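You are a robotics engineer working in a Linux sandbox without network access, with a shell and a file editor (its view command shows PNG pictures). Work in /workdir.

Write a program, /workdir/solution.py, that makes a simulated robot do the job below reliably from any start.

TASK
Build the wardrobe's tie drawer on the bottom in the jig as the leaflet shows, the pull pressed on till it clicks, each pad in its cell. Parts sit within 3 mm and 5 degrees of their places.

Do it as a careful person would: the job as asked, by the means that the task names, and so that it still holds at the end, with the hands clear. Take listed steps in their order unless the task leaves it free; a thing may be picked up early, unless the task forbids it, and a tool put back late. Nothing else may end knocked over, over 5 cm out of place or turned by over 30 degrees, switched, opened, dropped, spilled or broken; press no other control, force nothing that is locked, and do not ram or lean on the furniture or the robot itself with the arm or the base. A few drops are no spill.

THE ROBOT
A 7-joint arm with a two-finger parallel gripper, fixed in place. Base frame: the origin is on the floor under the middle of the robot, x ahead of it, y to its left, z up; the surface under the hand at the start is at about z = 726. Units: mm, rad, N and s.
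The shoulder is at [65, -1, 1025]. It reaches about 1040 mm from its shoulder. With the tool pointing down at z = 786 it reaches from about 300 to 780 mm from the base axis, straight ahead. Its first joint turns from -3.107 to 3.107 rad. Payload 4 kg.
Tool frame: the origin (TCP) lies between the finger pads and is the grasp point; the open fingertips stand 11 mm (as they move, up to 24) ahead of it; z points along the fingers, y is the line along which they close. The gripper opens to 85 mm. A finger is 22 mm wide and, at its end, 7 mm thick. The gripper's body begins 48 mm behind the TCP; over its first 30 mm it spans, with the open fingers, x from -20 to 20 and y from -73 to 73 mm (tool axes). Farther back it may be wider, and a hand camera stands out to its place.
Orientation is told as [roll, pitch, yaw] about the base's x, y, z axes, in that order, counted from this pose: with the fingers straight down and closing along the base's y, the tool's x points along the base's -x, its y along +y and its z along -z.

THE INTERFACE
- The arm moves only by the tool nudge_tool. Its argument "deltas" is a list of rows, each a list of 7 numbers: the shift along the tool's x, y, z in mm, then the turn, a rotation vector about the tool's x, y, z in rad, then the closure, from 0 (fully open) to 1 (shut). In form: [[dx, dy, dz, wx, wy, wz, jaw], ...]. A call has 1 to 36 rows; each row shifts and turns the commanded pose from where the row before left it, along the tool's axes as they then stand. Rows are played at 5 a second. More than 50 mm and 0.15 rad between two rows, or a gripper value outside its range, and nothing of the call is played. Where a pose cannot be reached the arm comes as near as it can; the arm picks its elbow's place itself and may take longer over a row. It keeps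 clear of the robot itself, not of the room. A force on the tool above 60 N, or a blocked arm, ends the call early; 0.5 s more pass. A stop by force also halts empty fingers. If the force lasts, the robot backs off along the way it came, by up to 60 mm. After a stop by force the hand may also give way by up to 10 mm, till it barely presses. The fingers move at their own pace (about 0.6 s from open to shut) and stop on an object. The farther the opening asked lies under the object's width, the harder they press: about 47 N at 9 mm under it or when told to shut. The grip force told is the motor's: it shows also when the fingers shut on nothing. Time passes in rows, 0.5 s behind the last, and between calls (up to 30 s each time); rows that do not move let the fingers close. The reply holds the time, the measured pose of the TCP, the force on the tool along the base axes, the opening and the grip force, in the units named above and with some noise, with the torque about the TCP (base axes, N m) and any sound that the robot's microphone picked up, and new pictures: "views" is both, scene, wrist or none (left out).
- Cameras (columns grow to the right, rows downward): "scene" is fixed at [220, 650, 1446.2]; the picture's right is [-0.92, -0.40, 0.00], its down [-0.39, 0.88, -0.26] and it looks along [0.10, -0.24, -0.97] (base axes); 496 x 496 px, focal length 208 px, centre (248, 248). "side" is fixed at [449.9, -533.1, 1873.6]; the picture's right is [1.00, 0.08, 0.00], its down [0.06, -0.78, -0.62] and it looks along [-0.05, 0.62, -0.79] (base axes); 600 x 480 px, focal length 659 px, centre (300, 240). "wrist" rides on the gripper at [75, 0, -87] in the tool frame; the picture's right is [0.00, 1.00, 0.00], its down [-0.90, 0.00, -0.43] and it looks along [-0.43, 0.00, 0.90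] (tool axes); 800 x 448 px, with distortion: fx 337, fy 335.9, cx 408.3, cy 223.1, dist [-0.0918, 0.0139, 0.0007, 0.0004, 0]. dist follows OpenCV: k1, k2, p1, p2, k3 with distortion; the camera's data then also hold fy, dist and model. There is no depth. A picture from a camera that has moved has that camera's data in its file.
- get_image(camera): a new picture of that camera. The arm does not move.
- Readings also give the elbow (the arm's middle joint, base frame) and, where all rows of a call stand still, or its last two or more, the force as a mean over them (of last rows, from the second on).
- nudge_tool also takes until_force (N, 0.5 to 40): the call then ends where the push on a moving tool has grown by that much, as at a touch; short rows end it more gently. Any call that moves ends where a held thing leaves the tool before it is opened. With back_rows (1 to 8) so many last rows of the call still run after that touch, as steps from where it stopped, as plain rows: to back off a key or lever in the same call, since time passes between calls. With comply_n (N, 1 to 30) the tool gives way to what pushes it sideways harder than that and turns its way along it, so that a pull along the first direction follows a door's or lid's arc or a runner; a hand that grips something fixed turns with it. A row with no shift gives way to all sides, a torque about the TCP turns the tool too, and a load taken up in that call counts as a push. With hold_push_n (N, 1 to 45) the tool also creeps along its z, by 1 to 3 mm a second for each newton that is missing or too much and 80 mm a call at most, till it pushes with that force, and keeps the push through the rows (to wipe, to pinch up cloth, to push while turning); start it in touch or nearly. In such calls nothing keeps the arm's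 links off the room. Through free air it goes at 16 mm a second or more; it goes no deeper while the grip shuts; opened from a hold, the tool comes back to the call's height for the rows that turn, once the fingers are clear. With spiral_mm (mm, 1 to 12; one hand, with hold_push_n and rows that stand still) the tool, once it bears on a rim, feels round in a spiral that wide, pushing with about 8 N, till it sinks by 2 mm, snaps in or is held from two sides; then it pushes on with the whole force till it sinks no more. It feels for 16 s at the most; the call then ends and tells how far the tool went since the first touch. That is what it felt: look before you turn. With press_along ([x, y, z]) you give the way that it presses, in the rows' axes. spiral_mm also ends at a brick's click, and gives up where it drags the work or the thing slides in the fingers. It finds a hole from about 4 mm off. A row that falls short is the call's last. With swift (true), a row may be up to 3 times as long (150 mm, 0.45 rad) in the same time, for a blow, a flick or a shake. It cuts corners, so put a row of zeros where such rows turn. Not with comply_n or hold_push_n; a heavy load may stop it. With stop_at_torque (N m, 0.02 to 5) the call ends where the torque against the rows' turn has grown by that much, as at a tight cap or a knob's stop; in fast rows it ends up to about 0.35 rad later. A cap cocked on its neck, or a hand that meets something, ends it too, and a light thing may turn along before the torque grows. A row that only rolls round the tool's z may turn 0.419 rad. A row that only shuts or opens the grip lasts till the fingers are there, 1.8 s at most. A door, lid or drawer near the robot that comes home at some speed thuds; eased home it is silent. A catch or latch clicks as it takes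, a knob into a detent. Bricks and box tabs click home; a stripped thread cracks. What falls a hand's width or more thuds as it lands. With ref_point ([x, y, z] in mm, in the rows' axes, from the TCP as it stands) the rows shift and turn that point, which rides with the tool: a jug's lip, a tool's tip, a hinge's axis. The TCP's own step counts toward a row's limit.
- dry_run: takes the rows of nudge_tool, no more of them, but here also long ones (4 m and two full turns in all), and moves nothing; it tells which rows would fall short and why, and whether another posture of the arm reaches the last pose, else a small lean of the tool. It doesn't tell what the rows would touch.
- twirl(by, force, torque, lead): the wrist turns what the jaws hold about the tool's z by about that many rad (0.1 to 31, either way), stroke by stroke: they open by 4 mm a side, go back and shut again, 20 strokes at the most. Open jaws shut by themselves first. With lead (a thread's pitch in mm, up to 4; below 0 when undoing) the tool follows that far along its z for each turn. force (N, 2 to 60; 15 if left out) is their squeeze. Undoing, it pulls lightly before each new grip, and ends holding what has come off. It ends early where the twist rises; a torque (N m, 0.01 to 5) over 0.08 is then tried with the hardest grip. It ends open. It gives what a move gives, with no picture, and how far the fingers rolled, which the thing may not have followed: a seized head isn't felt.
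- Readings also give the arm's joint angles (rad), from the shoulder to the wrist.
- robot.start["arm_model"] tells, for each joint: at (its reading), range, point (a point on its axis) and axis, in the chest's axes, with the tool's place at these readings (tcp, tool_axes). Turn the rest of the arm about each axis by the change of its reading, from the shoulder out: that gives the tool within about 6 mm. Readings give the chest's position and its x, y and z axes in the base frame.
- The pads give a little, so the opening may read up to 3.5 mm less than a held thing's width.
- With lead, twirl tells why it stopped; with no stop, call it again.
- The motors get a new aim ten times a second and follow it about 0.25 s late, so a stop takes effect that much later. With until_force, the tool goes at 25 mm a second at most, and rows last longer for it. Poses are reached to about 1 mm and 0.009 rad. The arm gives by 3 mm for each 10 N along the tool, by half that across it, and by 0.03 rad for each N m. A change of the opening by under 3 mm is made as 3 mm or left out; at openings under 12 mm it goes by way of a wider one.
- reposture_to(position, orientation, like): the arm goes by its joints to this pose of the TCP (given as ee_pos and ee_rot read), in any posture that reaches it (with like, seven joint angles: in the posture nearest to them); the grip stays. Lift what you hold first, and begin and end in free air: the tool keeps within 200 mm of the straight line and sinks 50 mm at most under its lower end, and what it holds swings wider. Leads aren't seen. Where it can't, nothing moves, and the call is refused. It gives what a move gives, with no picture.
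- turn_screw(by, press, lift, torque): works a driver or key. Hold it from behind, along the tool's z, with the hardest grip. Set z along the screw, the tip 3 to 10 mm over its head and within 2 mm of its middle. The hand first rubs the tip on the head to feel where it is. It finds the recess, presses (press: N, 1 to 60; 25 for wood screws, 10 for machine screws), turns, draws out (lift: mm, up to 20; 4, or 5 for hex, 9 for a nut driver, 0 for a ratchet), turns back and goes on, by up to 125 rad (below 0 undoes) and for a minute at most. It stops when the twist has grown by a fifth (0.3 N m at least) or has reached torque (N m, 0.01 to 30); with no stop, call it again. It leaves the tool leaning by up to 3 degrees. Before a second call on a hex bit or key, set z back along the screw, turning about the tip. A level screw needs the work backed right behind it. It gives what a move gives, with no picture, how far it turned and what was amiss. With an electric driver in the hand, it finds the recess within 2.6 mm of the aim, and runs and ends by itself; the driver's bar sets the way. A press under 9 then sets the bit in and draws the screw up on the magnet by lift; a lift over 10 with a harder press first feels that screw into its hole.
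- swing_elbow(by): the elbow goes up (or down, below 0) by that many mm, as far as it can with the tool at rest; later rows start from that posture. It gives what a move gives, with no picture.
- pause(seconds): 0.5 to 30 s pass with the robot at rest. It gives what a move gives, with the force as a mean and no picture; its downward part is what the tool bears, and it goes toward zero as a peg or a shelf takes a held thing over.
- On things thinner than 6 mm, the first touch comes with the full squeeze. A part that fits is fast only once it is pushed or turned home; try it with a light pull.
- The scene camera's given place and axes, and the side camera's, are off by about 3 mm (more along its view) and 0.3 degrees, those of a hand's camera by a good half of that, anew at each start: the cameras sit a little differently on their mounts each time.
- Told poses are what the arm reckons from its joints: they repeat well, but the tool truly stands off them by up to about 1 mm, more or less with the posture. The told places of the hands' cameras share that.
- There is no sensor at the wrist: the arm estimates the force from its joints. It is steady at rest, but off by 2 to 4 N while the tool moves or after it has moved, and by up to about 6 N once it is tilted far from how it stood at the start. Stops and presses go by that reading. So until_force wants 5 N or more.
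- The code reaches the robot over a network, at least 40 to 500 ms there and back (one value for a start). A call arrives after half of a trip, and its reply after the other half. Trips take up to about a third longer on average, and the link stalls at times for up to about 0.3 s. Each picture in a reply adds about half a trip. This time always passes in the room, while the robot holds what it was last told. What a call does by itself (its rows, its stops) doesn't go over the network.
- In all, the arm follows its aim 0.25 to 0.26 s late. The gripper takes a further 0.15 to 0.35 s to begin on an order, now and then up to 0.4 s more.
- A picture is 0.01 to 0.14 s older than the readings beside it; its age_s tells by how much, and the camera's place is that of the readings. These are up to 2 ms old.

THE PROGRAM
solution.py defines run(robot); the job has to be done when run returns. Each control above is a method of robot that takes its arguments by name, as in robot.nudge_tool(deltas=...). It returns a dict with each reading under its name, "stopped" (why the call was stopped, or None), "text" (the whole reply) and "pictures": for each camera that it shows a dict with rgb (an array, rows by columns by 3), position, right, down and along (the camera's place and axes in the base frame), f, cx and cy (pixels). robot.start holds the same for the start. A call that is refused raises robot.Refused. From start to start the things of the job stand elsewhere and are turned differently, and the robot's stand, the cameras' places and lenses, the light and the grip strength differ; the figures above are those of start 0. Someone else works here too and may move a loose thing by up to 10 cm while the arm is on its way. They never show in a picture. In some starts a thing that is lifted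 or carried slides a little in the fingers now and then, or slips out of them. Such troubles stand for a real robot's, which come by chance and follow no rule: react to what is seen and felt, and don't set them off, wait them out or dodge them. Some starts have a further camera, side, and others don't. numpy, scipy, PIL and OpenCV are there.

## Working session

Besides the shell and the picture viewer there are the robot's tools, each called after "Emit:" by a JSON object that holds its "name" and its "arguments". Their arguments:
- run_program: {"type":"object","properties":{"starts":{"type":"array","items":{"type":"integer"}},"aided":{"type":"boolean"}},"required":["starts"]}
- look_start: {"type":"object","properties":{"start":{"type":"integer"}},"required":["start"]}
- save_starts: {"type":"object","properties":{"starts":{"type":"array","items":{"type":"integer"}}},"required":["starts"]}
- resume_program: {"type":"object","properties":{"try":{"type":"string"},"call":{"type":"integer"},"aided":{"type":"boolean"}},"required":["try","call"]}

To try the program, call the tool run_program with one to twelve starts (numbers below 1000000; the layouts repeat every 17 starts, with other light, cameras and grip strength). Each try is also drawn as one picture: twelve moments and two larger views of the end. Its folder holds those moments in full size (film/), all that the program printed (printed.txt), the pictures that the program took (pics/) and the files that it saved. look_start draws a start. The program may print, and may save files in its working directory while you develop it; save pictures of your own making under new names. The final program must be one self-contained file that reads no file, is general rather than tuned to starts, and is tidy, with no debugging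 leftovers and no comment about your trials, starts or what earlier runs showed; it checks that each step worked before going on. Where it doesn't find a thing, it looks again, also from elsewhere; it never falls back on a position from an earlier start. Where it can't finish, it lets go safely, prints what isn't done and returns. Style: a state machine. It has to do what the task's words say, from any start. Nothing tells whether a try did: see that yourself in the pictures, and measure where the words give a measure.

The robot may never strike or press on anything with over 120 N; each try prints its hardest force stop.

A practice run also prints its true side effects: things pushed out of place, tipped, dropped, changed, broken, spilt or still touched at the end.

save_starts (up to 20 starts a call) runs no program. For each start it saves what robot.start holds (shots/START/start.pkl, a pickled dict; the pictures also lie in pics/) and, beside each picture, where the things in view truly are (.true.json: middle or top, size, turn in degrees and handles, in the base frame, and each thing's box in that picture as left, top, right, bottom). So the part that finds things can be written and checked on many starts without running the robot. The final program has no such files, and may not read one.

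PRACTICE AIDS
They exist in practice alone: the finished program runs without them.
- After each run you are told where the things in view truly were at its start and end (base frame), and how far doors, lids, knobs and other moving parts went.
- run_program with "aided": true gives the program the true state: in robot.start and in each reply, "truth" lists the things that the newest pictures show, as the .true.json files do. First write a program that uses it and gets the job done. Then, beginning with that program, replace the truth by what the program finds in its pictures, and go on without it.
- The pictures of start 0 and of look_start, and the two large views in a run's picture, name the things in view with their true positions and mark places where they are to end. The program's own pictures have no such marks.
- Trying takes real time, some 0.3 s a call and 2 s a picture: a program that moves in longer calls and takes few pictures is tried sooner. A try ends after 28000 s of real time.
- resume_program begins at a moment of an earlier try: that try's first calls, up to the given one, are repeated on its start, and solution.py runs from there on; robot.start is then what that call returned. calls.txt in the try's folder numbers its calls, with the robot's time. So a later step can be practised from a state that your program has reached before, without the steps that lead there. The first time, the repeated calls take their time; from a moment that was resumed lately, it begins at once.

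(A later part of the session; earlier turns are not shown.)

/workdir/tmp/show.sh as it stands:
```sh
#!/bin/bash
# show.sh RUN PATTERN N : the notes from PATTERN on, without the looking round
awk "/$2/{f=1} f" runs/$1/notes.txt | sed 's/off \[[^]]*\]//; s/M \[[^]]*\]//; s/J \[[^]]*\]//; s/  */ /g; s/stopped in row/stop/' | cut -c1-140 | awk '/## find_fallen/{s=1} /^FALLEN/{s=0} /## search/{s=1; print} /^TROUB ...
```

```bash
cd /workdir && sed -n '135,246p' runs/023_start90/notes.txt | sed 's/M \[[^]]*\]//; s/J \[[^]]*\]//; s/  */ /g' | grep -v "view" | cut -c1-170; echo ......; sed -n '337,600p' runs/023_start90/notes.txt | grep  "##\|TROUBLE\|SALVAGE\|DROP\|FALLEN\|CLEAR" | cut -c1-150
```

```text
## grasp front
 t=106.0 [-354.9 1. 86.5] yaw -90.2 [-0.2 0. ] off [ 0.2 -0.1 0. ] F [ 1. 1. -0.] op 25.7 0.0 
 t=108.0 [-354.8 1.1 56. ] yaw -90.2 [-0.2 0.1] off [ 0.3 -0. -0.5] F [-0. 2. 0.] op 25.7 0.1 {'until_force': 10} 
 t=109.7 [-354.8 1.2 56.5] yaw -90.2 [-0.2 0.1] off [0.3 0.1 0. ] F [-0. 1. 1.] op 12.1 37.6 
 t=110.7 [-354.8 1.2 56.5] yaw -90.2 [-0.1 0.1] off [0.3 0.1 0. ] F [-0. 2. 2.] op 12.1 36.3 
gripped (-0.33 -0.07 -0.19 | 0.00 0.00 0.12) [0.85 0.65]
follow (0.32 -0.02 -0.65 | 0.00 -0.36 0.05) 1.63
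held (-0.24 -0.07 -0.23 | -0.00 0.11 0.12)
 t=112.4 [-354.8 1.1 81.8] yaw -90.1 [-0.1 0.1] off [ 0.3 -0. 1.3] F [-0. 0. 0.] op 12.4 0.1 
## check_grip front
mates [[0.0, 0.0, 0.0], [0.0, 0.0, 0.0]]
 t=113.4 [-354.8 0.8 88.8] yaw -90.2 [-0.2 0.1] off [-379.8 72.8 -58.2] F [ 0. 0. -1.] op 0.0 26.3 stopped in row 1: the held thing left the tool; the commande stopped in
TROUBLE the hand was stopped on its way (stopped in row 1: the held thing left the tool; the commanded pose is now the measured one)
## recover front
 t=114.6 [-354.9 0.9 88.8] yaw -90.2 [-0.1 0.1] off [-0.1 0.1 0. ] F [-0. 0. -1.] op 0.0 25.6 
DROP (-355.01 1.18 86.08 | -0.09 0.09 -90.04)
 t=116.4 [-354.9 0.9 88.8] yaw -90.2 [-0.1 0.1] off [-0.1 0.1 0. ] F [-0. 0. -1.] op 5.9 0.0 
 t=117.6 [-354.8 0.7 119. ] yaw -90.2 [-0.1 0.1] off [-0.1 -0.2 0.2] F [ 0. -0. 0.] op 5.9 0.1 
## approach front
grips [2.6, 8.6, 9.5, 9.6, 15.5] (-355.10 1.15 53.97 | 0.00 0.00 -90.00)
 t=119.7 [-354.9 0.8 116.9] yaw -90.2 [-0.1 0.1] off [ 0.2 -0.3 0.4] F [ 0. -0. 1.] op 24.8 0.0 
measure [('(-8.75 -0.37 -0.14 | -0.00 0.00 -0.06)', array([0.06, 0.52])), ('(-8.81 -0.32 -0.13 | 0.00 0.00 179.96)', array([0.06, 0.46]))]
## find_fallen front
 t=122.7 [-318.8 -34.8 189.8] yaw -44.8 [17.5 17.8] off [-0.1 0.1 0.4] F [-1. -0. -1.] op 85.2 0.1 
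 t=124.5 [-350. -144.6 189.2] yaw -44.7 [17.7 17.6] off [ 0.1 0. -0.2] F [ 1. 0. -1.] op 85.2 0.1 
 t=126.8 [-209.6 -3. 189.9] yaw -44.7 [17.6 17.7] off [-0.5 -0.3 0.5] F [ 1. -0. -1.] op 85.2 0.1 
 t=128.7 [-368.5 14.2 189.4] yaw -44.7 [17.6 17.6] off [-0.1 -0.2 -0. ] F [ 0. 0. -1.] op 85.2 0.0 
FALLEN [-355. 1. 0.]
candidate 1.28 (-311.08 -2.55 34.75 | -43.31 43.99 -82.04)
## salvage front
SALVAGE 1.1 60 76 (-311.08 -2.55 34.75 | -43.31 43.99 -82.04) (-344.94 -17.31 31.13 | 108.25 107.49 32.86) [15. 30. 16.]
 t=141.3 [-378.9 -16.5 80.6] yaw -90.4 [ -0.1 -34.2] off [-0.4 0.6 -0.3] F [-2. 0. -0.] op 76.3 0.1 
 t=144.9 [-345.1 -16.6 32.4] yaw -90.4 [ -0.1 -34.2] off [-4.1 0.8 7.1] F [-1. -0. 2.] op 76.3 1.0 {'until_force': 7} stopped in row 12: the force on the tool changed by 
 t=146.5 [-348.3 -17.2 36.9] yaw -90.4 [ -0.1 -34.1] off [-0.2 -0.6 0. ] F [-0. -1. 0.] op 76.3 0.1 
 t=148.8 [-349.4 -17. 36.6] yaw -90.3 [ -0.1 -33.8] off [-1.3 -0.4 -0.3] F [-3. -2. 1.] op 57.7 35.7 
 t=151.4 [-348.3 -16.5 72.1] yaw -90.3 [ -0.2 -33.9] off [-0.2 0.1 -0.8] F [-0. 0. -2.] op 57.7 36.0 
 t=153.4 [-348.5 -16.9 125.5] yaw -90.3 [ -0.2 -33.9] off [-0.4 -0.3 -0.5] F [ 0. -0. -2.] op 57.7 35.9 
## set_down front
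 t=157.3 [235.4 -15.6 111.9] yaw -89.8 [-0.3 -3.1] off [-65.6 -1.1 27.9] F [-1. 1. -0.] op 3.1 0.0 stopped in row 14: the held thing left the tool; the command heard:thud
TROUBLE the hand was stopped on its way (stopped in row 14: the held thing left the tool; the commanded pose is now the measured one)
## recover front
 t=158.3 [235.4 -15.1 112. ] yaw -89.9 [-0.3 -3.2] off [0. 0.5 0.1] F [-1. 1. -0.] op 0.0 28.5 
DROP (266.62 -0.46 90.75 | -66.84 66.90 -70.52)
 t=159.7 [235.4 -15.1 112. ] yaw -89.9 [-0.3 -3.2] off [0. 0.5 0.1] F [-0. 1. -0.] op 5.9 0.1 
 t=160.9 [233.4 -16. 141.7] yaw -89.8 [-0.3 -3.2] off [-0.4 -0.5 -0.2] F [ 0. 2. -1.] op 5.9 0.0 
## find_fallen front
 t=163.3 [243. -46.5 189.8] yaw -117.7 [ 22.1 -11.5] off [ 0.2 -0.7 0.4] F [-1. 0. -1.] op 85.2 0.0 
 t=165.5 [129.1 -48.4 189.8] yaw -117.6 [ 22. -11.7] off [ 0.4 -0.5 0.4] F [ 0. 0. -1.] op 85.2 0.0 
 t=168.5 [ 305.7 -140.5 189.3] yaw -117.7 [ 22.1 -11.5] off [-0. 0.5 -0.1] F [-2. 1. 0.] op 85.2 0.1 
 t=170.5 [275.2 16.1 188.8] yaw -117.7 [ 22. -11.5] off [-0.1 -0.1 -0.6] F [-2. -0. 1.] op 85.2 0.1 
FALLEN [267. -0. 0.]
candidate 1.02 (266.08 -2.00 36.96 | -69.47 69.25 -69.71)
## salvage front
SALVAGE -10.9 60 76 (266.08 -2.00 36.96 | -69.47 69.25 -69.71) (236.08 -1.90 50.96 | -127.50 -127.06 0.00) [ 0. 30. 14.]
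 t=181.2 [235.6 -2.5 110.3] yaw -90.3 [-0.1 0. ] off [-0.5 -0.6 -0.7] F [1. 1. 0.] op 76.3 0.0 
 t=184.4 [235.7 -2.7 50.5] yaw -90.5 [0. 0.1] off [-0.4 -0.8 -0.5] F [ 0. 2. -0.] op 76.3 0.1 {'until_force': 7} 
 t=190.2 [235. -1.8 50.6] yaw -90.4 [0.1 0.2] off [-1.1 0.1 -0.4] F [-2. 1. -0.] op 17.7 36.9 
 t=192.1 [235.9 -2.6 50.6] yaw -90.2 [0.1 0.1] off [-0.2 -0.7 -0.4] F [ 0. 1. -0.] op 76.0 0.1 
TROUBLE the fingers did not get it
## recover front
 t=193.1 [235.9 -2.6 50.7] yaw -90.2 [0.2 0.1] off [-0.2 -0.7 -0.3] F [ 0. 1. -0.] op 76.0 0.0 
 t=194.5 [235.9 -2.6 50.7] yaw -90.2 [0.2 0.1] off [-0.2 -0.7 -0.3] F [ 0. 1. -0.] op 82.2 0.1 
 t=195.7 [235.9 -2.1 80.8] yaw -90.2 [0.2 0.1] off [-0.2 -0.2 -0.2] F [-0. 1. -1.] op 82.2 0.1 
## find_fallen front
 t=198.8 [242.2 -47.6 189.4] yaw -117.9 [ 22.2 -11.6] off [-0. -0.3 -0. ] F [-1. 1. -1.] op 84.9 0.0 
 t=201.0 [128.5 -49.1 189.1] yaw -117.8 [ 22.2 -11.7] off [ 0.4 0.3 -0.3] F [ 1. 1. -1.] op 84.9 0.1 
 t=204.1 [ 305.2 -142.5 189. ] yaw -117.8 [ 22.1 -11.5] off [ 0.1 0. -0.4] F [ 1. 2. -1.] op 84.9 0.0 
 t=206.0 [274.4 15. 189.2] yaw -117.8 [ 22. -11.6] off [-0.4 0.3 -0.2] F [-0. 1. -1.] op 84.9 0.0 
FALLEN [266. -2. 0.]
candidate 1.6 (240.85 1.24 60.78 | 0.17 0.17 -90.05)
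## salvage front
SALVAGE -29.0 12 29 (240.85 1.24 60.78 | 0.17 0.17 -90.05) (240.85 1.21 67.28 | -127.23 -127.11 -0.24) [0. 0. 6.]
 t=216.9 [240.1 0.7 126.5] yaw -90.2 [0. 0.] off [-0.8 -0.3 -0.8] F [0. 2. 0.] op 29.1 0.1 
 t=220.2 [240.4 0.6 67. ] yaw -90.3 [0. 0.] off [-0.5 -0.6 -0.3] F [-0. 1. 0.] op 29.1 0.1 {'until_force': 7} 
 t=221.6 [240.4 0.7 67.3] yaw -90.3 [ 0.1 -0. ] off [-0.5 -0.5 0. ] F [0. 1. 1.] op 12.1 36.8 
 t=224.2 [240.1 1.2 103.4] yaw -90.3 [ 0.1 -0. ] off [-0.8 -0. 0.1] F [ 1. 0. -2.] op 12.1 37.3 
 t=226.0 [240.9 1. 150.9] yaw -90.3 [0. 0.] off [ 0. -0.2 -0.1] F [-1. 1. -3.] op 12.1 37.2 
## put_back front
 t=227.1 [240.9 1. 150.6] yaw -90.3 [0. 0.] off [ 0. -0.2 -0.4] F [-1. 1. -3.] op 12.1 36.8 
 t=231.6 [-356.1 0.5 101. ] yaw -89.9 [-0.2 0.4] off [-1.1 1.1 0.5] F [-0. 1. -1.] op 12.1 37.0 
 t=234.4 [-355.6 0.6 67.1] yaw -89.9 [-0.2 0.4] off [-0.6 1.2 14.6] F [-1. 0. 1.] op 12.1 36.5 {'until_force': 8} stopped in row 10: the force on the tool changed by as m
 t=236.0 [-355.7 0.8 67. ] yaw -89.9 [-0.2 0.4] off [-0.7 1.4 4.7] F [ 1. -1. 7.] op 12.1 36.4 
 t=237.0 [-355.6 0.7 67.1] yaw -89.9 [-0.2 0.4] off [-0.6 1.3 0.1] F [-1. 0. 1.] op 12.1 36.5 
 t=240.3 [-356.1 1.7 66.9] yaw -90.3 [0. 0.1] off [-1.1 2.3 1.9] F [-0. 1. 3.] op 12.1 36.9 
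 t=241.7 [-356. 1.3 66.9] yaw -90.3 [0. 0.] off [-1. 1.9 14.4] F [-1. -0. 0.] op 12.1 36.9 {'until_force': 8} stopped in row 3: the force on the tool changed by as much a
 t=243.3 [-355.7 0.5 66.8] yaw -90.4 [ 0.1 -0. ] off [-0.7 1.1 4.7] F [ 1. -2. 8.] op 12.1 37.0 
 t=244.3 [-355.6 0.3 66.8] yaw -90.3 [ 0.1 -0. ] off [-0.6 0.9 -0. ] F [-1. -1. -0.] op 12.1 36.5 
 t=247.6 [-355.3 0.6 64.4] yaw -90.2 [-0. -0.2] off [-0.3 1.2 -0.4] F [ 2. 1. -2.] op 12.1 36.9 
 t=249.1 [-356.2 1.2 62.2] yaw -90.0 [-0.2 -0. ] off [-1.2 1.8 9.7] F [ 0. -0. 1.] op 12.1 37.1 {'until_force': 8} stopped in row 3: the force on the tool changed by as m
 t=250.7 [-356.1 1. 62.2] yaw -90.0 [-0.2 -0. ] off [-1.1 1.6 4.8] F [ 1. -2. 6.] op 12.1 36.7 
 t=251.8 [-356. 0.9 62.2] yaw -90.0 [-0.3 0.1] off [-1. 1.5 -0. ] F [-1. -0. -0.] op 12.1 37.2 
 t=253.3 [-356. 0.9 62.2] yaw -90.0 [-0.3 -0. ] off [-1. 1.5 -0. ] F [-1. 0. -0.] op 25.7 0.0 
 t=254.5 [-355.5 0.1 92.4] yaw -90.0 [-0.2 0.1] off [-0.5 0.7 0.2] F [ 0. 1. -1.] op 25.7 0.1 
## approach front
grips [2.6, 8.6, 9.5, 9.6, 15.5] (-355.00 0.00 54.00 | 0.00 0.00 -90.00)
 t=256.1 [-355.4 0.7 116.7] yaw -90.0 [-0.2 0.1] off [-0.4 0.7 0.2] F [-0. 1. -2.] op 25.7 0.1 
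measure [('(-1.02 1.34 -2.22 | -0.00 0.00 0.33)', array([0.34, 0.35])), ('(-1.14 1.40 -2.09 | -0.00 -0.00 -179.66)', array([0.1 , 0.35]))]
......
TROUBLE it does not stand anywhere
## recover front
## find_fallen front
FALLEN [0. 0. 0.]
## find_fallen front
FALLEN [-355.    0.    0.]
## salvage front
SALVAGE -27.5 12 29 (-348.07 -1.13 56.92 | -4.54 8.02 -89.51) (-347.16 -1.38 63.35 | -121.75 -122.44 6.17) [0. 0. 6.]
## put_back front
## approach front
## search front
## approach front
## finish front
```

```bash
cd /workdir && ls runs/023_start90 runs/023_start90/pics | head -30; cat tmp/f7.py; cat dv.py
```

```text
runs/023_start90:
calls.txt
film
film.png
notes.txt
pics
printed.txt
solution.py
views.pkl

runs/023_start90/pics:
000_scene.json
000_scene.png
000_side.json
000_side.png
000_wrist.json
000_wrist.png
004_wrist.json
004_wrist.png
005_wrist.json
005_wrist.png
007_wrist.json
007_wrist.png
008_wrist.json
008_wrist.png
010_wrist.json
010_wrist.png
011_wrist.json
011_wrist.png
013_wrist.json
exec(open('tmp/f4.py').read().split("if __name__=='__main__':\n  ims")[0])
ims=[]
for a in sys.argv[1:]:
    d,k=a.split(':'); vs,part,spot,others=case('runs/'+d,int(k)); VERB[0]=1; print(a,end=''); P=part.locate(vs,spot,others); VERB[0]=0
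    ims.append(np.hstack([wire(v,part,P and P[0],sc=.7) for v in vs]))
cv2.imwrite('tmp/o.png',np.vstack(ims))
import pickle,sys,glob
for f in 'a_base b_vision c_jig c_parts d_arm'.split(): exec(open(f'src/{f}.py').read())
np.set_printoptions(suppress=True,linewidth=170)
def fmt(f): return '(%.2f %.2f %.2f | %.2f %.2f %.2f)' % (*f.p, *(Rotation.from_matrix(f.R).as_rotvec() / DEG))
VERB=[0]
def NOTE(*a):
    if VERB[0]: print('     ',*a)
import json
class Views:
    def __init__(s,run):
        s.dir=glob.glob(f'runs/{run}*' if '_' not in run else f'runs/{run}')[0]; s.meta=pickle.load(open(s.dir+'/views.pkl','rb'))
        s.files={}
        for f in sorted(glob.glob(s.dir+'/pics/*_wrist.json')):
            j=json.load(open(f)); s.files[tuple(j['position']),tuple(j['down']),j.get('age_s')]=f[:-4]+'png'
    def __len__(s): return len(s.meta)
    def __getitem__(s,i):
        d=s.meta[i]; p=dict(d['pic']); p['rgb']=cv2.imread(s.files[tuple(p['position']),tuple(p['down']),p.get('age_s')])[:,:,::-1]
        v=View(p,Frame(*d['tool']),Frame(*d['eye']),d['opening']); v.truth=d['truth']; v.work=Frame(*d['work']); v.clock=d['clock']; return v
views=Views
def old9(s):
    J,c,log=pickle.load(open(f'runs/009_start{s}/log.pkl','rb')); jig=Frame([*c[:2],741],J)
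    T={t:Frame(r['ee_pos'],Rotation.from_euler('xyz',r['ee_rot']).as_matrix()@FINGERS_DOWN) for t,r,p in log}
    p=log[0][2]; u,_,vt=np.linalg.svd(np.array([p[k] for k in ('right','down','along')]).T); eye=Frame(CAMERA_IN_TOOL,T[log[0][0]].R.T@u@vt)
    mk=lambda: {t:View(p,jig.inverse@T[t],eye,r['opening']) for t,r,p in log}
    V=mk(); j,eye,_=calibrate([V[k] for k in ('c0','c1','c2','c3')],eye); jig=jig@j
    truth={(x['name'],tuple(x['centre'])):(x['name'],jig.inverse(x['centre']),x['yaw']-jig.yaw/DEG) for t,r,p in log for x in r['truth']}
    return mk(),jig,eye,list(truth.values())
def draw(v,pts=(),crop=None,sc=1,label=''):
    im=v.rgb[:,:,::-1].astype(np.uint8).copy(); x0,y0,x1,y1=crop or (0,0,800,448)
    im=cv2.resize(im[y0:y1,x0:x1],None,fx=sc,fy=sc,interpolation=cv2.INTER_CUBIC if sc>=1 else cv2.INTER_AREA)
    for P,col in zip(pts,[(0,255,0),(0,0,255),(255,0,0),(255,0,255),(0,255,255),(255,255,0)]*3):
        for u in v.pixels(v.camera.inverse(P)): cv2.circle(im,tuple(int(round(t)) for t in (u-[x0,y0]+.5)*sc-.5),1 if sc>1 else 0,col,-1)
    cv2.putText(im,str(label),(4,14),0,.5,(0,255,255),1)
    return im
def sheet(L,n,out='tmp/m.png'):
    H=max(i.shape[0] for i in L);W=max(i.shape[1] for i in L)
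    L=[cv2.copyMakeBorder(i,0,H-i.shape[0],0,W-i.shape[1],0) for i in L]; L+=[np.zeros_like(L[0])]*((-len(L))%n)
    cv2.imwrite(out,np.vstack([np.hstack(L[i:i+n]) for i in range(0,len(L),n)]))
if __name__=='__main__':
    V=views(sys.argv[1]); sheet([draw(V[int(k)],sc=float(sys.argv[3]),label=k) for k in sys.argv[4:]],int(sys.argv[2]))
```

```bash
cd /workdir && sed -n '129,660p' runs/023_start90/notes.txt | grep  "##\|view" | tr '\n' ' ' | sed 's/  */ /g; s/view //g'; sed -n '337,700p' runs/023_start90/notes.txt | awk '/SALVAGE/{f=1} f' | sed 's/M \[[^]]*\]//; s/J \[[^]]*\]//; s/  */ /g' | grep -v "view" | cut -c1-150 | head -40
```

```text
## next_part front ## approach front 16 ## grasp front 17 ## check_grip front ## recover front ## approach front 18 ## find_fallen front 19 20 21 22 ## salvage front ## set_down front ## recover front ## find_fallen front 23 24 25 26 ## salvage front ## recover front ## find_fallen front 27 28 29 30 ## salvage front ## put_back front ## approach front 31 ## search front 32 33 34 35 36 37 38 39 40 41 42 43 44 45 46 47 48 49 50 51 52 53 54 ## recover front ## find_fallen front 55 56 57 58 ## find_fallen front 59 60 61 62 ## salvage front ## put_back front ## approach front 63 ## search front 64 65 66 67 68 69 70 ## approach front 71 ## finish front 72 SALVAGE -27.5 12 29 (-348.07 -1.13 56.92 | -4.54 8.02 -89.51) (-347.16 -1.38 63.35 | -121.75 -122.44 6.17) [0. 0. 6.]
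 t=386.7 [-339.4 -3. 123.5] yaw -89.8 [2.2 8. ] off [-0.6 0.7 0.8] F [-1. 1. -1.] op 29.1 0.1 
 t=389.9 [-347.8 -1.1 63.9] yaw -89.8 [2.2 8. ] off [-0.7 0.3 0.6] F [ 1. 1. -1.] op 29.1 0.1 {'until_force': 7} 
 t=391.3 [-347.4 -0.9 64.2] yaw -89.7 [2.1 7.9] off [-0.3 0.5 0.9] F [ 2. 0. -1.] op 12.1 36.9 
 t=394.0 [-348.1 -0.3 101.2] yaw -89.8 [2.2 8.1] off [-1. 1.1 1.9] F [ 0. 1. -3.] op 12.1 36.7 
 t=396.0 [-348.2 -0.8 158.3] yaw -89.8 [2.2 8.1] off [-1.1 0.6 1.5] F [-1. 0. -2.] op 12.1 36.2 
## put_back front
 t=397.0 [-348.1 -0.9 157.9] yaw -89.8 [2.2 8. ] off [-1. 0.5 1.1] F [-1. 0. -1.] op 12.1 36.7 
 t=398.4 [-356.2 1. 102.2] yaw -89.9 [-0.1 -0. ] off [-1.2 0.5 0.9] F [ 0. 0. -2.] op 12.1 37.2 
 t=401.1 [-356.6 0.8 68.6] yaw -89.9 [-0.1 0.1] off [-1.6 0.3 15.3] F [1. 1. 0.] op 12.1 36.9 {'until_force': 8} stopped in row 10: the force on the t
 t=402.8 [-356.6 1. 68.6] yaw -89.9 [-0. 0.1] off [-1.6 0.5 4.8] F [ 2. -1. 6.] op 12.1 36.6 
 t=403.8 [-356.6 0.9 68.6] yaw -89.9 [-0. 0.1] off [-1.6 0.4 -0. ] F [ 1. 1. -0.] op 12.1 36.8 
 t=407.0 [-356.5 2.1 68.3] yaw -90.0 [-0. 0.2] off [-1.5 1.6 1.7] F [-0. 3. 3.] op 12.1 36.4 
 t=408.4 [-356.2 1.6 68.3] yaw -90.0 [0.1 0.2] off [-1.2 1.1 15. ] F [-0. 1. -1.] op 12.1 37.0 {'until_force': 8} stopped in row 3: the force on the t
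 t=410.0 [-356.3 1.6 68.4] yaw -90.0 [0.1 0.2] off [-1.3 1.1 4.9] F [2. 1. 7.] op 12.1 36.6 
 t=411.0 [-356. 0.1 68.4] yaw -90.0 [0.1 0.2] off [-1. -0.4 -0. ] F [ 1. 1. -0.] op 12.1 37.3 
 t=414.2 [-355.5 0.9 66. ] yaw -90.1 [-0. -0.1] off [-0.5 0.4 -0.4] F [ 2. 1. -3.] op 12.1 37.6 
 t=415.8 [-355.9 0.7 60.5] yaw -90.1 [ 0.1 -0.1] off [-0.9 0.2 7.2] F [ 3. -1. 1.] op 12.1 36.5 {'until_force': 8} stopped in row 3: the force on the 
 t=417.4 [-356. 0.9 60.5] yaw -90.1 [ 0.1 -0.2] off [-1. 0.4 4.8] F [ 5. -2. 7.] op 12.1 37.0 
 t=418.5 [-355.7 0.9 60.5] yaw -90.1 [ 0.1 -0. ] off [-0.7 0.4 -0. ] F [ 2. -0. -0.] op 12.1 36.7 
 t=419.9 [-356.4 0.6 60.6] yaw -90.1 [0.2 0.1] off [-1.4 0.1 0.1] F [ 1. -1. -1.] op 24.5 0.1 
 t=421.2 [-355.9 0.4 90. ] yaw -90.1 [0.2 0.1] off [-0.9 -0.1 -0.5] F [ 0. 0. -1.] op 24.5 0.1 
## approach front
grips [2.6, 8.6, 9.5, 9.6, 15.5] (-355.00 0.00 54.00 | 0.00 0.00 -90.00)
 t=423.0 [-356. 0.6 116.6] yaw -90.1 [0.2 0.1] off [-1. 0.6 0.1] F [-0. 2. -1.] op 24.5 0.0 
measure [('(-2.73 -0.66 -0.60 | 0.00 0.00 -0.02)', array([0.18, 0.9 ])), ('(-3.19 -0.66 -0.25 | 0.00 -0.00 179.98)', array([0.48, 0.95]))]
## search front
 t=426.0 [-334. -22.1 158.3] yaw -45.0 [17.6 17.8] off [-1.2 -0.2 -0.1] F [ 1. 2. -1.] op 85.2 0.0 
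candidate 0.71 (-355.07 3.49 54.00 | 0.00 0.00 90.00)
candidate 0.54 (-355.95 81.54 39.00 | 0.00 0.00 88.50)
 t=428.5 [-333.8 -17.8 183.4] yaw -45.1 [17.6 17.8] off [-0.8 0.7 -0. ] F [-0. 0. -1.] op 85.2 0.1 
candidate 0.67 (-354.90 3.55 54.00 | 0.00 0.00 90.00)
candidate 0.52 (-354.44 80.06 39.00 | 0.00 0.00 88.50)
measure [('(-0.45 0.80 -0.73 | -0.00 0.00 -0.05)', array([0.55, 0.95])), ('(-1.00 0.77 -0.00 | 0.00 0.00 179.94)', array([0.16, 0.91]))]
 t=431.3 [-336.6 58.5 168.2] yaw -49.9 [19. 16.2] off [-0.8 0.8 -0.2] F [ 1. -1. -0.] op 85.2 0.1 
candidate 0.53 (-357.24 80.05 39.00 | 0.00 0.00 90.00)
candidate 0.48 (-357.24 3.55 54.00 | 0.00 0.00 90.00)
measure [('(6.23 -1.55 -0.06 | -0.00 -0.00 0.01)', array([0.13, 0.64])), ('(6.14 -1.58 0.08 | -0.00 0.00 179.99)', array([0.12, 0.63]))]
 t=434.7 [-428.4 39.5 158.1] yaw -42.8 [16.8 18.4] off [-1.3 0.7 -0.3] F [-1. 1. -1.] op 85.2 0.1 
 t=438.4 [-186.8 121.8 158.4] yaw -65.6 [22.7 10.5] off [ 0.2 0.1 -0. ] F [-0. 1. 1.] op 85.2 0.0 
```

```bash
cd /workdir && python dv.py 023_start90 2 0.9 16 18 19 31 32 63 && sed -n '337,700p' runs/023_start90/notes.txt | tail -22 | cut -c1-150
```

```text
  view 68
candidate 0.56 (-365.46 81.42 39.00 | 0.00 0.00 88.50)
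candidate 0.51 (-356.09 3.57 54.00 | 0.00 0.00 90.00)
  t=442.2 [-346.5   58.   168.3] yaw -49.3 [18.7 16.3] off [-1.5  0.2 -0.1] F [ 1.  1. -1.] M [-0.29  0.23 -0.16] op 85.2 0.0 J [ 0.6  0.6 -0.3]  
  view 69
candidate 0.52 (-357.28 80.98 39.00 | 0.00 0.00 90.00)
candidate 0.5 (-357.28 2.98 54.00 | 0.00 0.00 90.00)
measure [('(5.71 -1.91 0.13 | -0.00 0.00 -0.07)', array([0.13, 0.65])), ('(5.71 -1.97 0.13 | 0.00 0.00 179.85)', array([0.13, 0.63]))]
  t=444.9 [-335.   -18.4  183.3] yaw -45.0 [17.5 17.7] off [-1.   0.  -0.1] F [1. 1. 1.] M [-0.3   0.2   0.01] op 85.2 0.1 J [ 0.6  0.5 -0.3]  
  view 70
candidate 0.7 (-356.28 2.92 54.00 | 0.00 0.00 90.00)
candidate 0.54 (-357.78 80.92 39.00 | 0.00 0.00 90.00)
candidate 0.42 (-355.11 -46.58 54.00 | 0.00 0.00 93.00)
measure [('(0.28 -0.60 -0.39 | 0.00 0.00 -0.09)', array([0.56, 0.97])), ('(-0.06 -0.60 0.00 | -0.00 -0.00 179.90)', array([0.16, 0.93]))]
## approach front
grips [3.7, 7.5, 10.6, 10.7, 14.4] (-355.69 3.20 53.61 | -0.00 0.00 89.91)
  t=449.6 [-356.5    3.3  115.6] yaw -90.3 [-0.1 -0.1] off [-0.8  0.1 -0.5] F [-0.  2.  1.] M [-0.4   0.03  0.01] op 25.1 0.1 J [ 0.8  0.8 -0.1]  
  view 71
measure [('(-0.06 -0.22 0.58 | 0.00 -0.00 0.15)', array([0.53, 0.95])), ('(-0.75 -0.22 0.12 | 0.00 -0.00 -179.85)', array([0.16, 0.91]))]
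## finish front
  t=452.7 [ -0.7 -32.2 172.3] yaw -82.1 [14.9  2.1] off [-0.9 -0.9  0. ] F [-0. -1.  1.] M [-0.04  0.03 -0.2 ] op 85.2 0.1 J [ 0.1  0.2 -0.1]  
  view 72
```

View /workdir/tmp/m.png

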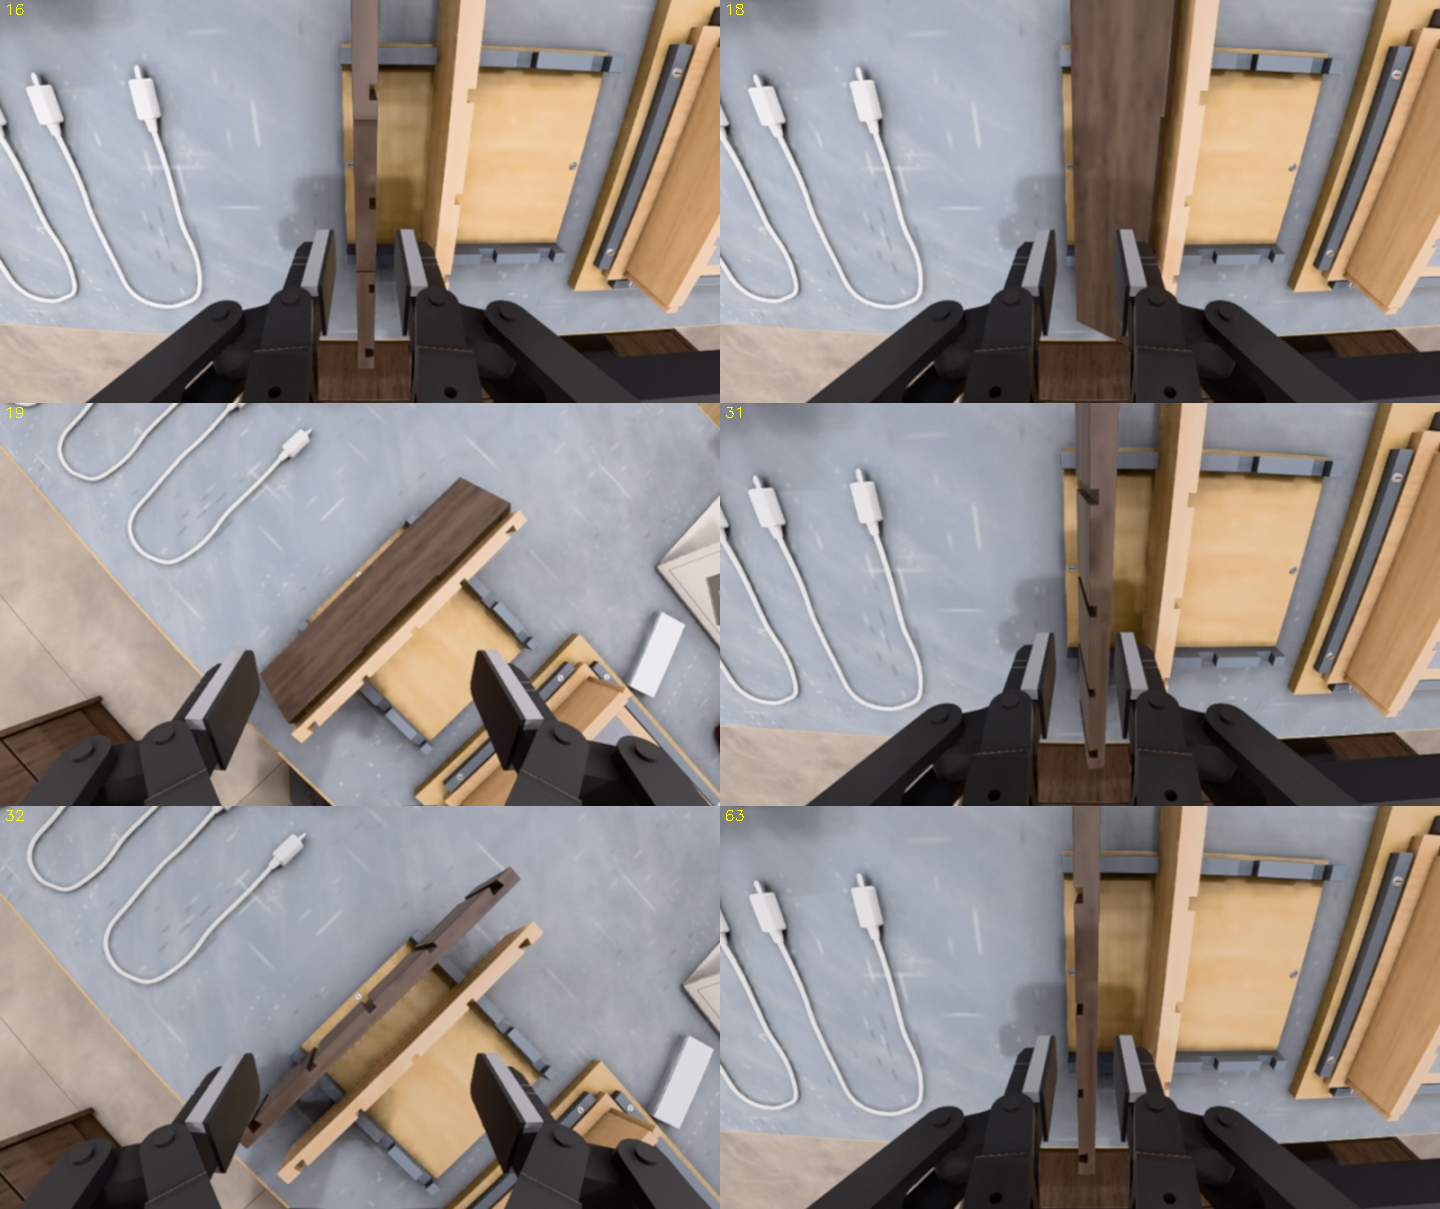

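```bash
cd /workdir && python dv.py 023_start90 2 0.9 23 24 26 27 28 30
```

```text
(no output)
```

View /workdir/tmp/m.png

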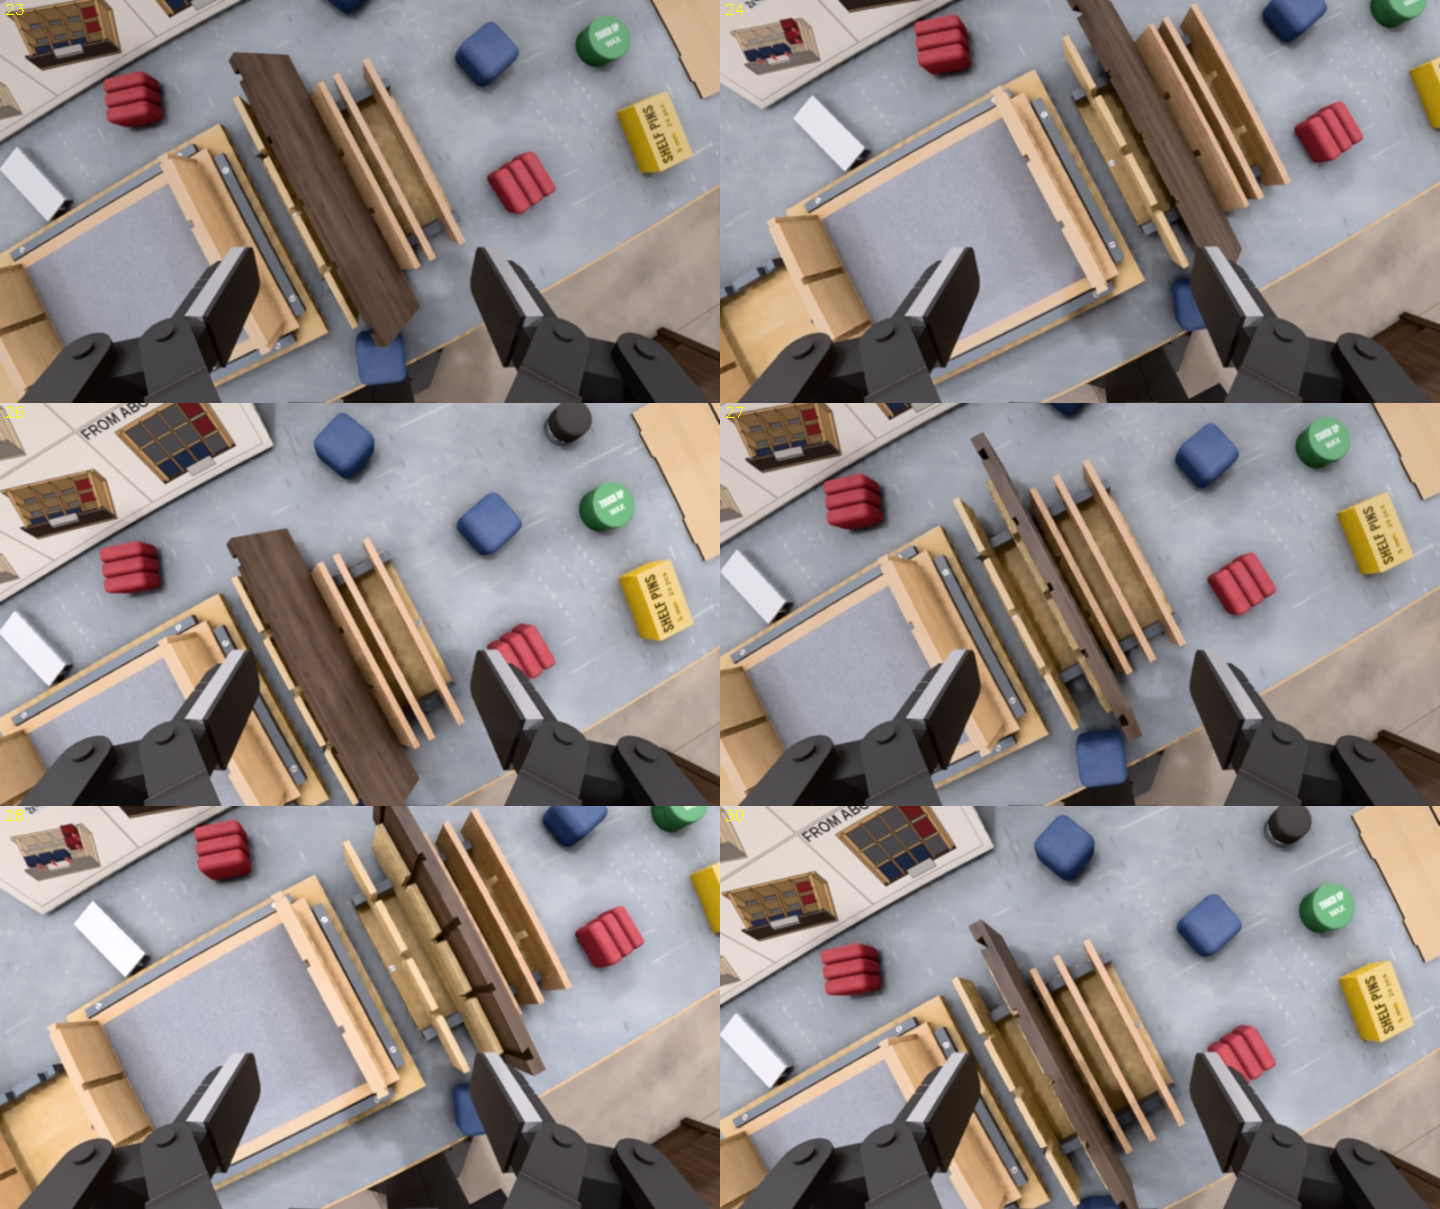

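```bash
cd /workdir && tmp/show.sh 023_start99 "FORCED middle watch" 48; grep -n "FALLEN" runs/023_start99/notes.txt | cat -n; cat tmp/g14.py
```

```text
FORCED middle watch cushion 13 18
 t=806.7 [-29.4 -64. 124.2] yaw -90.3 [12.2 -0.1] F [ 1. -0. 2.] op 0.0 30.4 forced: the held thing left the tool
TROUBLE the hand was stopped on its way (forced: the held thing left the tool)
## recover middle watch cushion
 t=807.7 [-29.4 -63.9 124.2] yaw -90.3 [12.2 -0.1] F [ 1. -0. 2.] op 0.0 30.2 
DROP (-29.35 -61.27 117.96 | 0.11 -0.11 -0.29)
 t=809.2 [-29.4 -64. 124.2] yaw -90.3 [12.2 -0.1] F [ 1. -0. 2.] op 6.1 0.0 
 t=810.5 [-28.9 -70.7 153.2] yaw -90.3 [12.2 -0.1] F [ 0. -0. 1.] op 6.1 0.1 
FALLEN [-29. -61. 0.]
located (-16.22 -59.38 36.00 | 42.22 42.73 82.67) [0.51 0.81]
located (-73.53 -62.32 20.38 | 89.13 97.81 43.73) [0.38 0.78]
candidate 0.66 (-16.22 -59.38 36.00 | 42.22 42.73 82.67)
HOME middle watch cushion (-0.80 0.88 12.10 | 0.00 -0.00 0.25) [0.87 0.58]
## salvage middle watch cushion
SALVAGE 13.4 48 64 (-16.22 -59.38 36.00 | 42.22 42.73 82.67) (-30.05 -59.30 71.85 | -0.39 180.00 -0.35) [-14. 0. 36.]
 t=832.2 [-29.3 -59.2 131.7] yaw 0.3 [-0.2 -0.3] F [-1. 0. 2.] op 63.9 0.0 
 t=835.7 [-28.9 -59.4 77.9] yaw 0.3 [-0.3 -0.2] F [-1. -1. 3.] op 64.3 1.0 {'until_force': 7} stop 10: the force on the tool changed by as m
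 t=837.4 [-29.2 -59.7 81.6] yaw 0.3 [-0.2 -0.2] F [-0. 1. 2.] op 63.9 0.1 
 t=839.4 [-29.2 -59.8 82.2] yaw 0.3 [-0.3 -0.2] F [-1. 0. 1.] op 0.0 30.1 
 t=841.2 [-29.2 -59.8 82.2] yaw 0.3 [-0.3 -0.2] F [-1. 0. 1.] op 63.9 0.0 
TROUBLE the fingers did not get it
## recover middle watch cushion
 t=842.3 [-29.2 -59.8 82.2] yaw 0.3 [-0.3 -0.2] F [-1. 0. 1.] op 63.9 0.2 
 t=843.5 [-29.2 -59.8 82.2] yaw 0.3 [-0.3 -0.2] F [-1. 0. 1.] op 70.0 0.0 
 t=844.8 [-29.6 -60. 112.2] yaw 0.3 [-0.3 -0.2] F [-0. 1. 1.] op 70.0 0.1 
FALLEN [-16. -59. 0.]
located (-16.62 -59.25 37.83 | 37.48 41.01 82.80) [0.53 0.75]
located (-73.36 -62.53 21.20 | 100.66 94.73 50.35) [0.28 0.84]
candidate 0.64 (-16.62 -59.25 37.83 | 37.48 41.01 82.80)
HOME middle watch cushion (-0.25 0.48 13.15 | -0.00 -0.00 0.82) [1. 0.58]
## salvage middle watch cushion
## draw_clear middle watch cushion
CLEAR [164, 165, 94, 309, 311, 309, 17, 165] [22. 0. 0.]
 t=872.9 [-30. -59.9 93.3] yaw 0.2 [0.3 0.1] F [-0. -0. 3.] op 0.0 29.0 
 t=875.2 [-30.7 -60.1 76.7] yaw 0.2 [0.2 0. ] F [-1. -1. 2.] op 0.0 29.2 {'until_force': 6} stop 6: the force on the tool changed by as much
 t=878.5 [ -7.7 -59.2 75.1] yaw 0.2 [0.4 0. ] F [-1. -1. 5.] op 0.0 28.1 
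 t=880.1 [ -8.4 -59.8 103.7] yaw 0.2 [0.4 0.1] F [-0. 2. 1.] op 0.0 29.2 
FALLEN [-17. -59. 0.]
located (-2.43 -56.97 24.10 | 75.53 63.09 78.37) [0.54 0.78]
located (-72.99 -62.42 21.62 | 100.93 95.01 49.05) [0.24 0.84]
candidate 0.66 (-2.43 -56.97 24.10 | 75.53 63.09 78.37)
HOME middle watch cushion (2.22 0.20 12.05 | -0.00 0.00 0.41) [0.84 0.53]
## salvage middle watch cushion
SALVAGE 2.3 34 50 (-2.43 -56.97 24.10 | 75.53 63.09 78.37) (-20.13 -57.11 47.31 | 125.89 126.94 1.91) [ 0. 17. 24.]
 t=901.2 [-22.4 -57.8 107.2] yaw -89.5 [ 0. -1.6] F [-1. -1. 1.] op 50.3 0.1 
 t=904.7 [-20. -57. 51.9] yaw -89.5 [ 0. -1.4] F [0. 1. 3.] op 50.3 0.3 {'until_force': 7} stop 10: the force on the tool changed by as much
 t=906.4 [-20.5 -57.5 54.4] yaw -89.5 [ 0. -1.6] F [-1. 1. 1.] op 50.3 0.0 
 t=912.2 [-19.4 -57. 55.1] yaw -89.9 [ 0.1 -1.9] F [ 2. -0. 3.] op 40.1 37.7 
     1	716:FALLEN [-56.  14.   0.]
     2	740:FALLEN [-280.    0.    0.]
     3	889:FALLEN [-29. -61.   0.]
     4	915:FALLEN [-16. -59.   0.]
     5	936:FALLEN [-17. -59.   0.]
     6	963:FALLEN [-280.   -0.    0.]
     7	987:FALLEN [-299.    0.    0.]
     8	1011:FALLEN [-281.    1.    0.]
     9	1052:FALLEN [-29. -62.   0.]
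    10	1100:FALLEN [-29. -62.   0.]
    11	1147:FALLEN [-29. -62.   0.]
exec(open('tmp/f4.py').read().split("if __name__=='__main__':\n  ims")[0])
ims=[]
for a in sys.argv[1:]:
    d,k=a.split(':'); vs,part,spot,others=case('runs/'+d,int(k)); VERB[0]=1; print(a,part.name); P=part.locate(vs,spot,others); VERB[0]=0
    print('   truth',[(vs[0].work.inverse(t['centre']).round().tolist(),t['size'],round(t['yaw']-vs[0].work.yaw/DEG),t.get('tilt')) for t in vs[0].truth if part.name.split()[-1] in t['name'] and np.linalg.norm((vs[0].work.inverse(t['centre'])-spot)[:2])<240])
    row=[]
    for v in vs:
        c=v.pixels(v.camera.inverse((P[0](part.middle) if P else spot))).astype(int); c=np.clip(c,(90,70),(710,378))
        row.append(draw(v,[P[0](part.outline(P[0].inverse(v.camera.p))[:,:3])] if P else [],(c[0]-90,c[1]-70,c[0]+90,c[1]+70),2.2,a))
    ims+=row+[row[0]*0]*(4-len(row))
sheet(ims,4)
```

```bash
cd /workdir && sed -n '945,966p' runs/023_start99/notes.txt | sed 's/M \[[^]]*\]//; s/J \[[^]]*\]//; s/  */ /g' | cut -c1-170; python tmp/g14.py 023_start99:2 023_start99:4 023_start99:8
```

```text
 t=906.4 [-20.5 -57.5 54.4] yaw -89.5 [ 0. -1.6] off [-0.4 -0.5 -0. ] F [-1. 1. 1.] op 50.3 0.0 
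 t=912.2 [-19.4 -57. 55.1] yaw -89.9 [ 0.1 -1.9] off [0.6 0. 0.7] F [ 2. -0. 3.] op 40.1 37.7 
 t=914.9 [-20.3 -56.8 88.9] yaw -89.8 [ 0.3 -1.7] off [-0.3 0.2 -1.5] F [ 2. 2. -5.] op 40.1 38.4 
 t=916.9 [-20.9 -57.5 143. ] yaw -89.6 [ 0.2 -1.6] off [-0.9 -0.5 -0.9] F [-0. 1. -2.] op 40.1 37.7 
## set_down middle watch cushion
 t=920.0 [-280.2 -0.9 68.1] yaw -45.0 [ 0.1 -0.1] off [-0.2 -0.9 -0.4] F [-1. 1. 0.] op 40.1 37.7 
 t=921.8 [-280.5 -0.5 56.6] yaw -45.0 [0.4 0. ] off [-0.5 -0.5 21.1] F [-1. -1. 1.] op 40.1 37.6 {'until_force': 7} stopped in row 5: the force on the tool changed by as 
 t=923.2 [-280.4 -0.5 56.7] yaw -45.0 [-0.1 -0.3] off [-0.4 -0.5 0.1] F [-0. -1. 1.] op 55.8 0.1 
 t=924.5 [-280.2 -0.8 87.2] yaw -45.0 [-0. -0.2] off [-0.2 -0.8 0.6] F [0. 0. 1.] op 55.8 0.0 
## find_fallen middle watch cushion
 t=927.3 [-256.6 -46.8 190.2] yaw -62.0 [22.2 11.5] off [-0.6 -1.5 0.7] F [-0. -1. 2.] op 85.3 0.1 
 view 86
 t=929.5 [-318.7 -142. 189.9] yaw -61.9 [22.1 11.4] off [-0.2 -1.2 0.4] F [ 1. -1. 2.] op 85.3 0.0 
 view 87
 t=931.8 [-142.3 -47.7 190.5] yaw -61.9 [22.1 11.5] off [-0.5 -0.7 1. ] F [-0. -1. 3.] op 85.3 0.0 
 view 88
 t=934.0 [-289.6 15.7 189.6] yaw -61.9 [22.2 11.4] off [-0.9 -0.8 0.1] F [ 0. -1. 2.] op 85.3 0.1 
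 view 89
FALLEN [-280. -0. 0.]
located (-275.26 5.02 11.00 | 37.34 98.14 105.90) [0.88 0.75]
candidate 0.82 (-275.26 5.02 11.00 | 37.34 98.14 105.90)
## salvage middle watch cushion
023_start99:2 middle watch cushion
      located (-16.06 -59.40 35.55 | 43.36 43.00 82.73) [0.51 0.81]
      located (-73.42 -62.38 20.57 | 89.27 97.08 44.37) [0.36 0.77]
      candidate 0.66 (-16.06 -59.40 35.55 | 43.36 43.00 82.73)
   truth [([-31.0, -59.0, 26.0], [48.0, 48.0, 34.0], 90, 53), ([-87.0, -63.0, 17.0], [48.0, 48.0, 34.0], 0, 0)]
023_start99:4 middle watch cushion
      located (-2.47 -56.75 24.30 | 76.94 62.36 79.46) [0.55 0.75]
      located (-88.02 -75.79 22.36 | 122.33 6.43 -5.48) [0.33 0.74]
      candidate 0.65 (-2.47 -56.75 24.30 | 76.94 62.36 79.46)
   truth [([-19.0, -58.0, 24.0], [48.0, 48.0, 34.0], 90, 90), ([-87.0, -63.0, 17.0], [48.0, 48.0, 34.0], 0, 0)]
023_start99:8 middle watch cushion
   truth [([-89.0, -84.0, 17.0], [48.0, 48.0, 34.0], -3, 0)]
```

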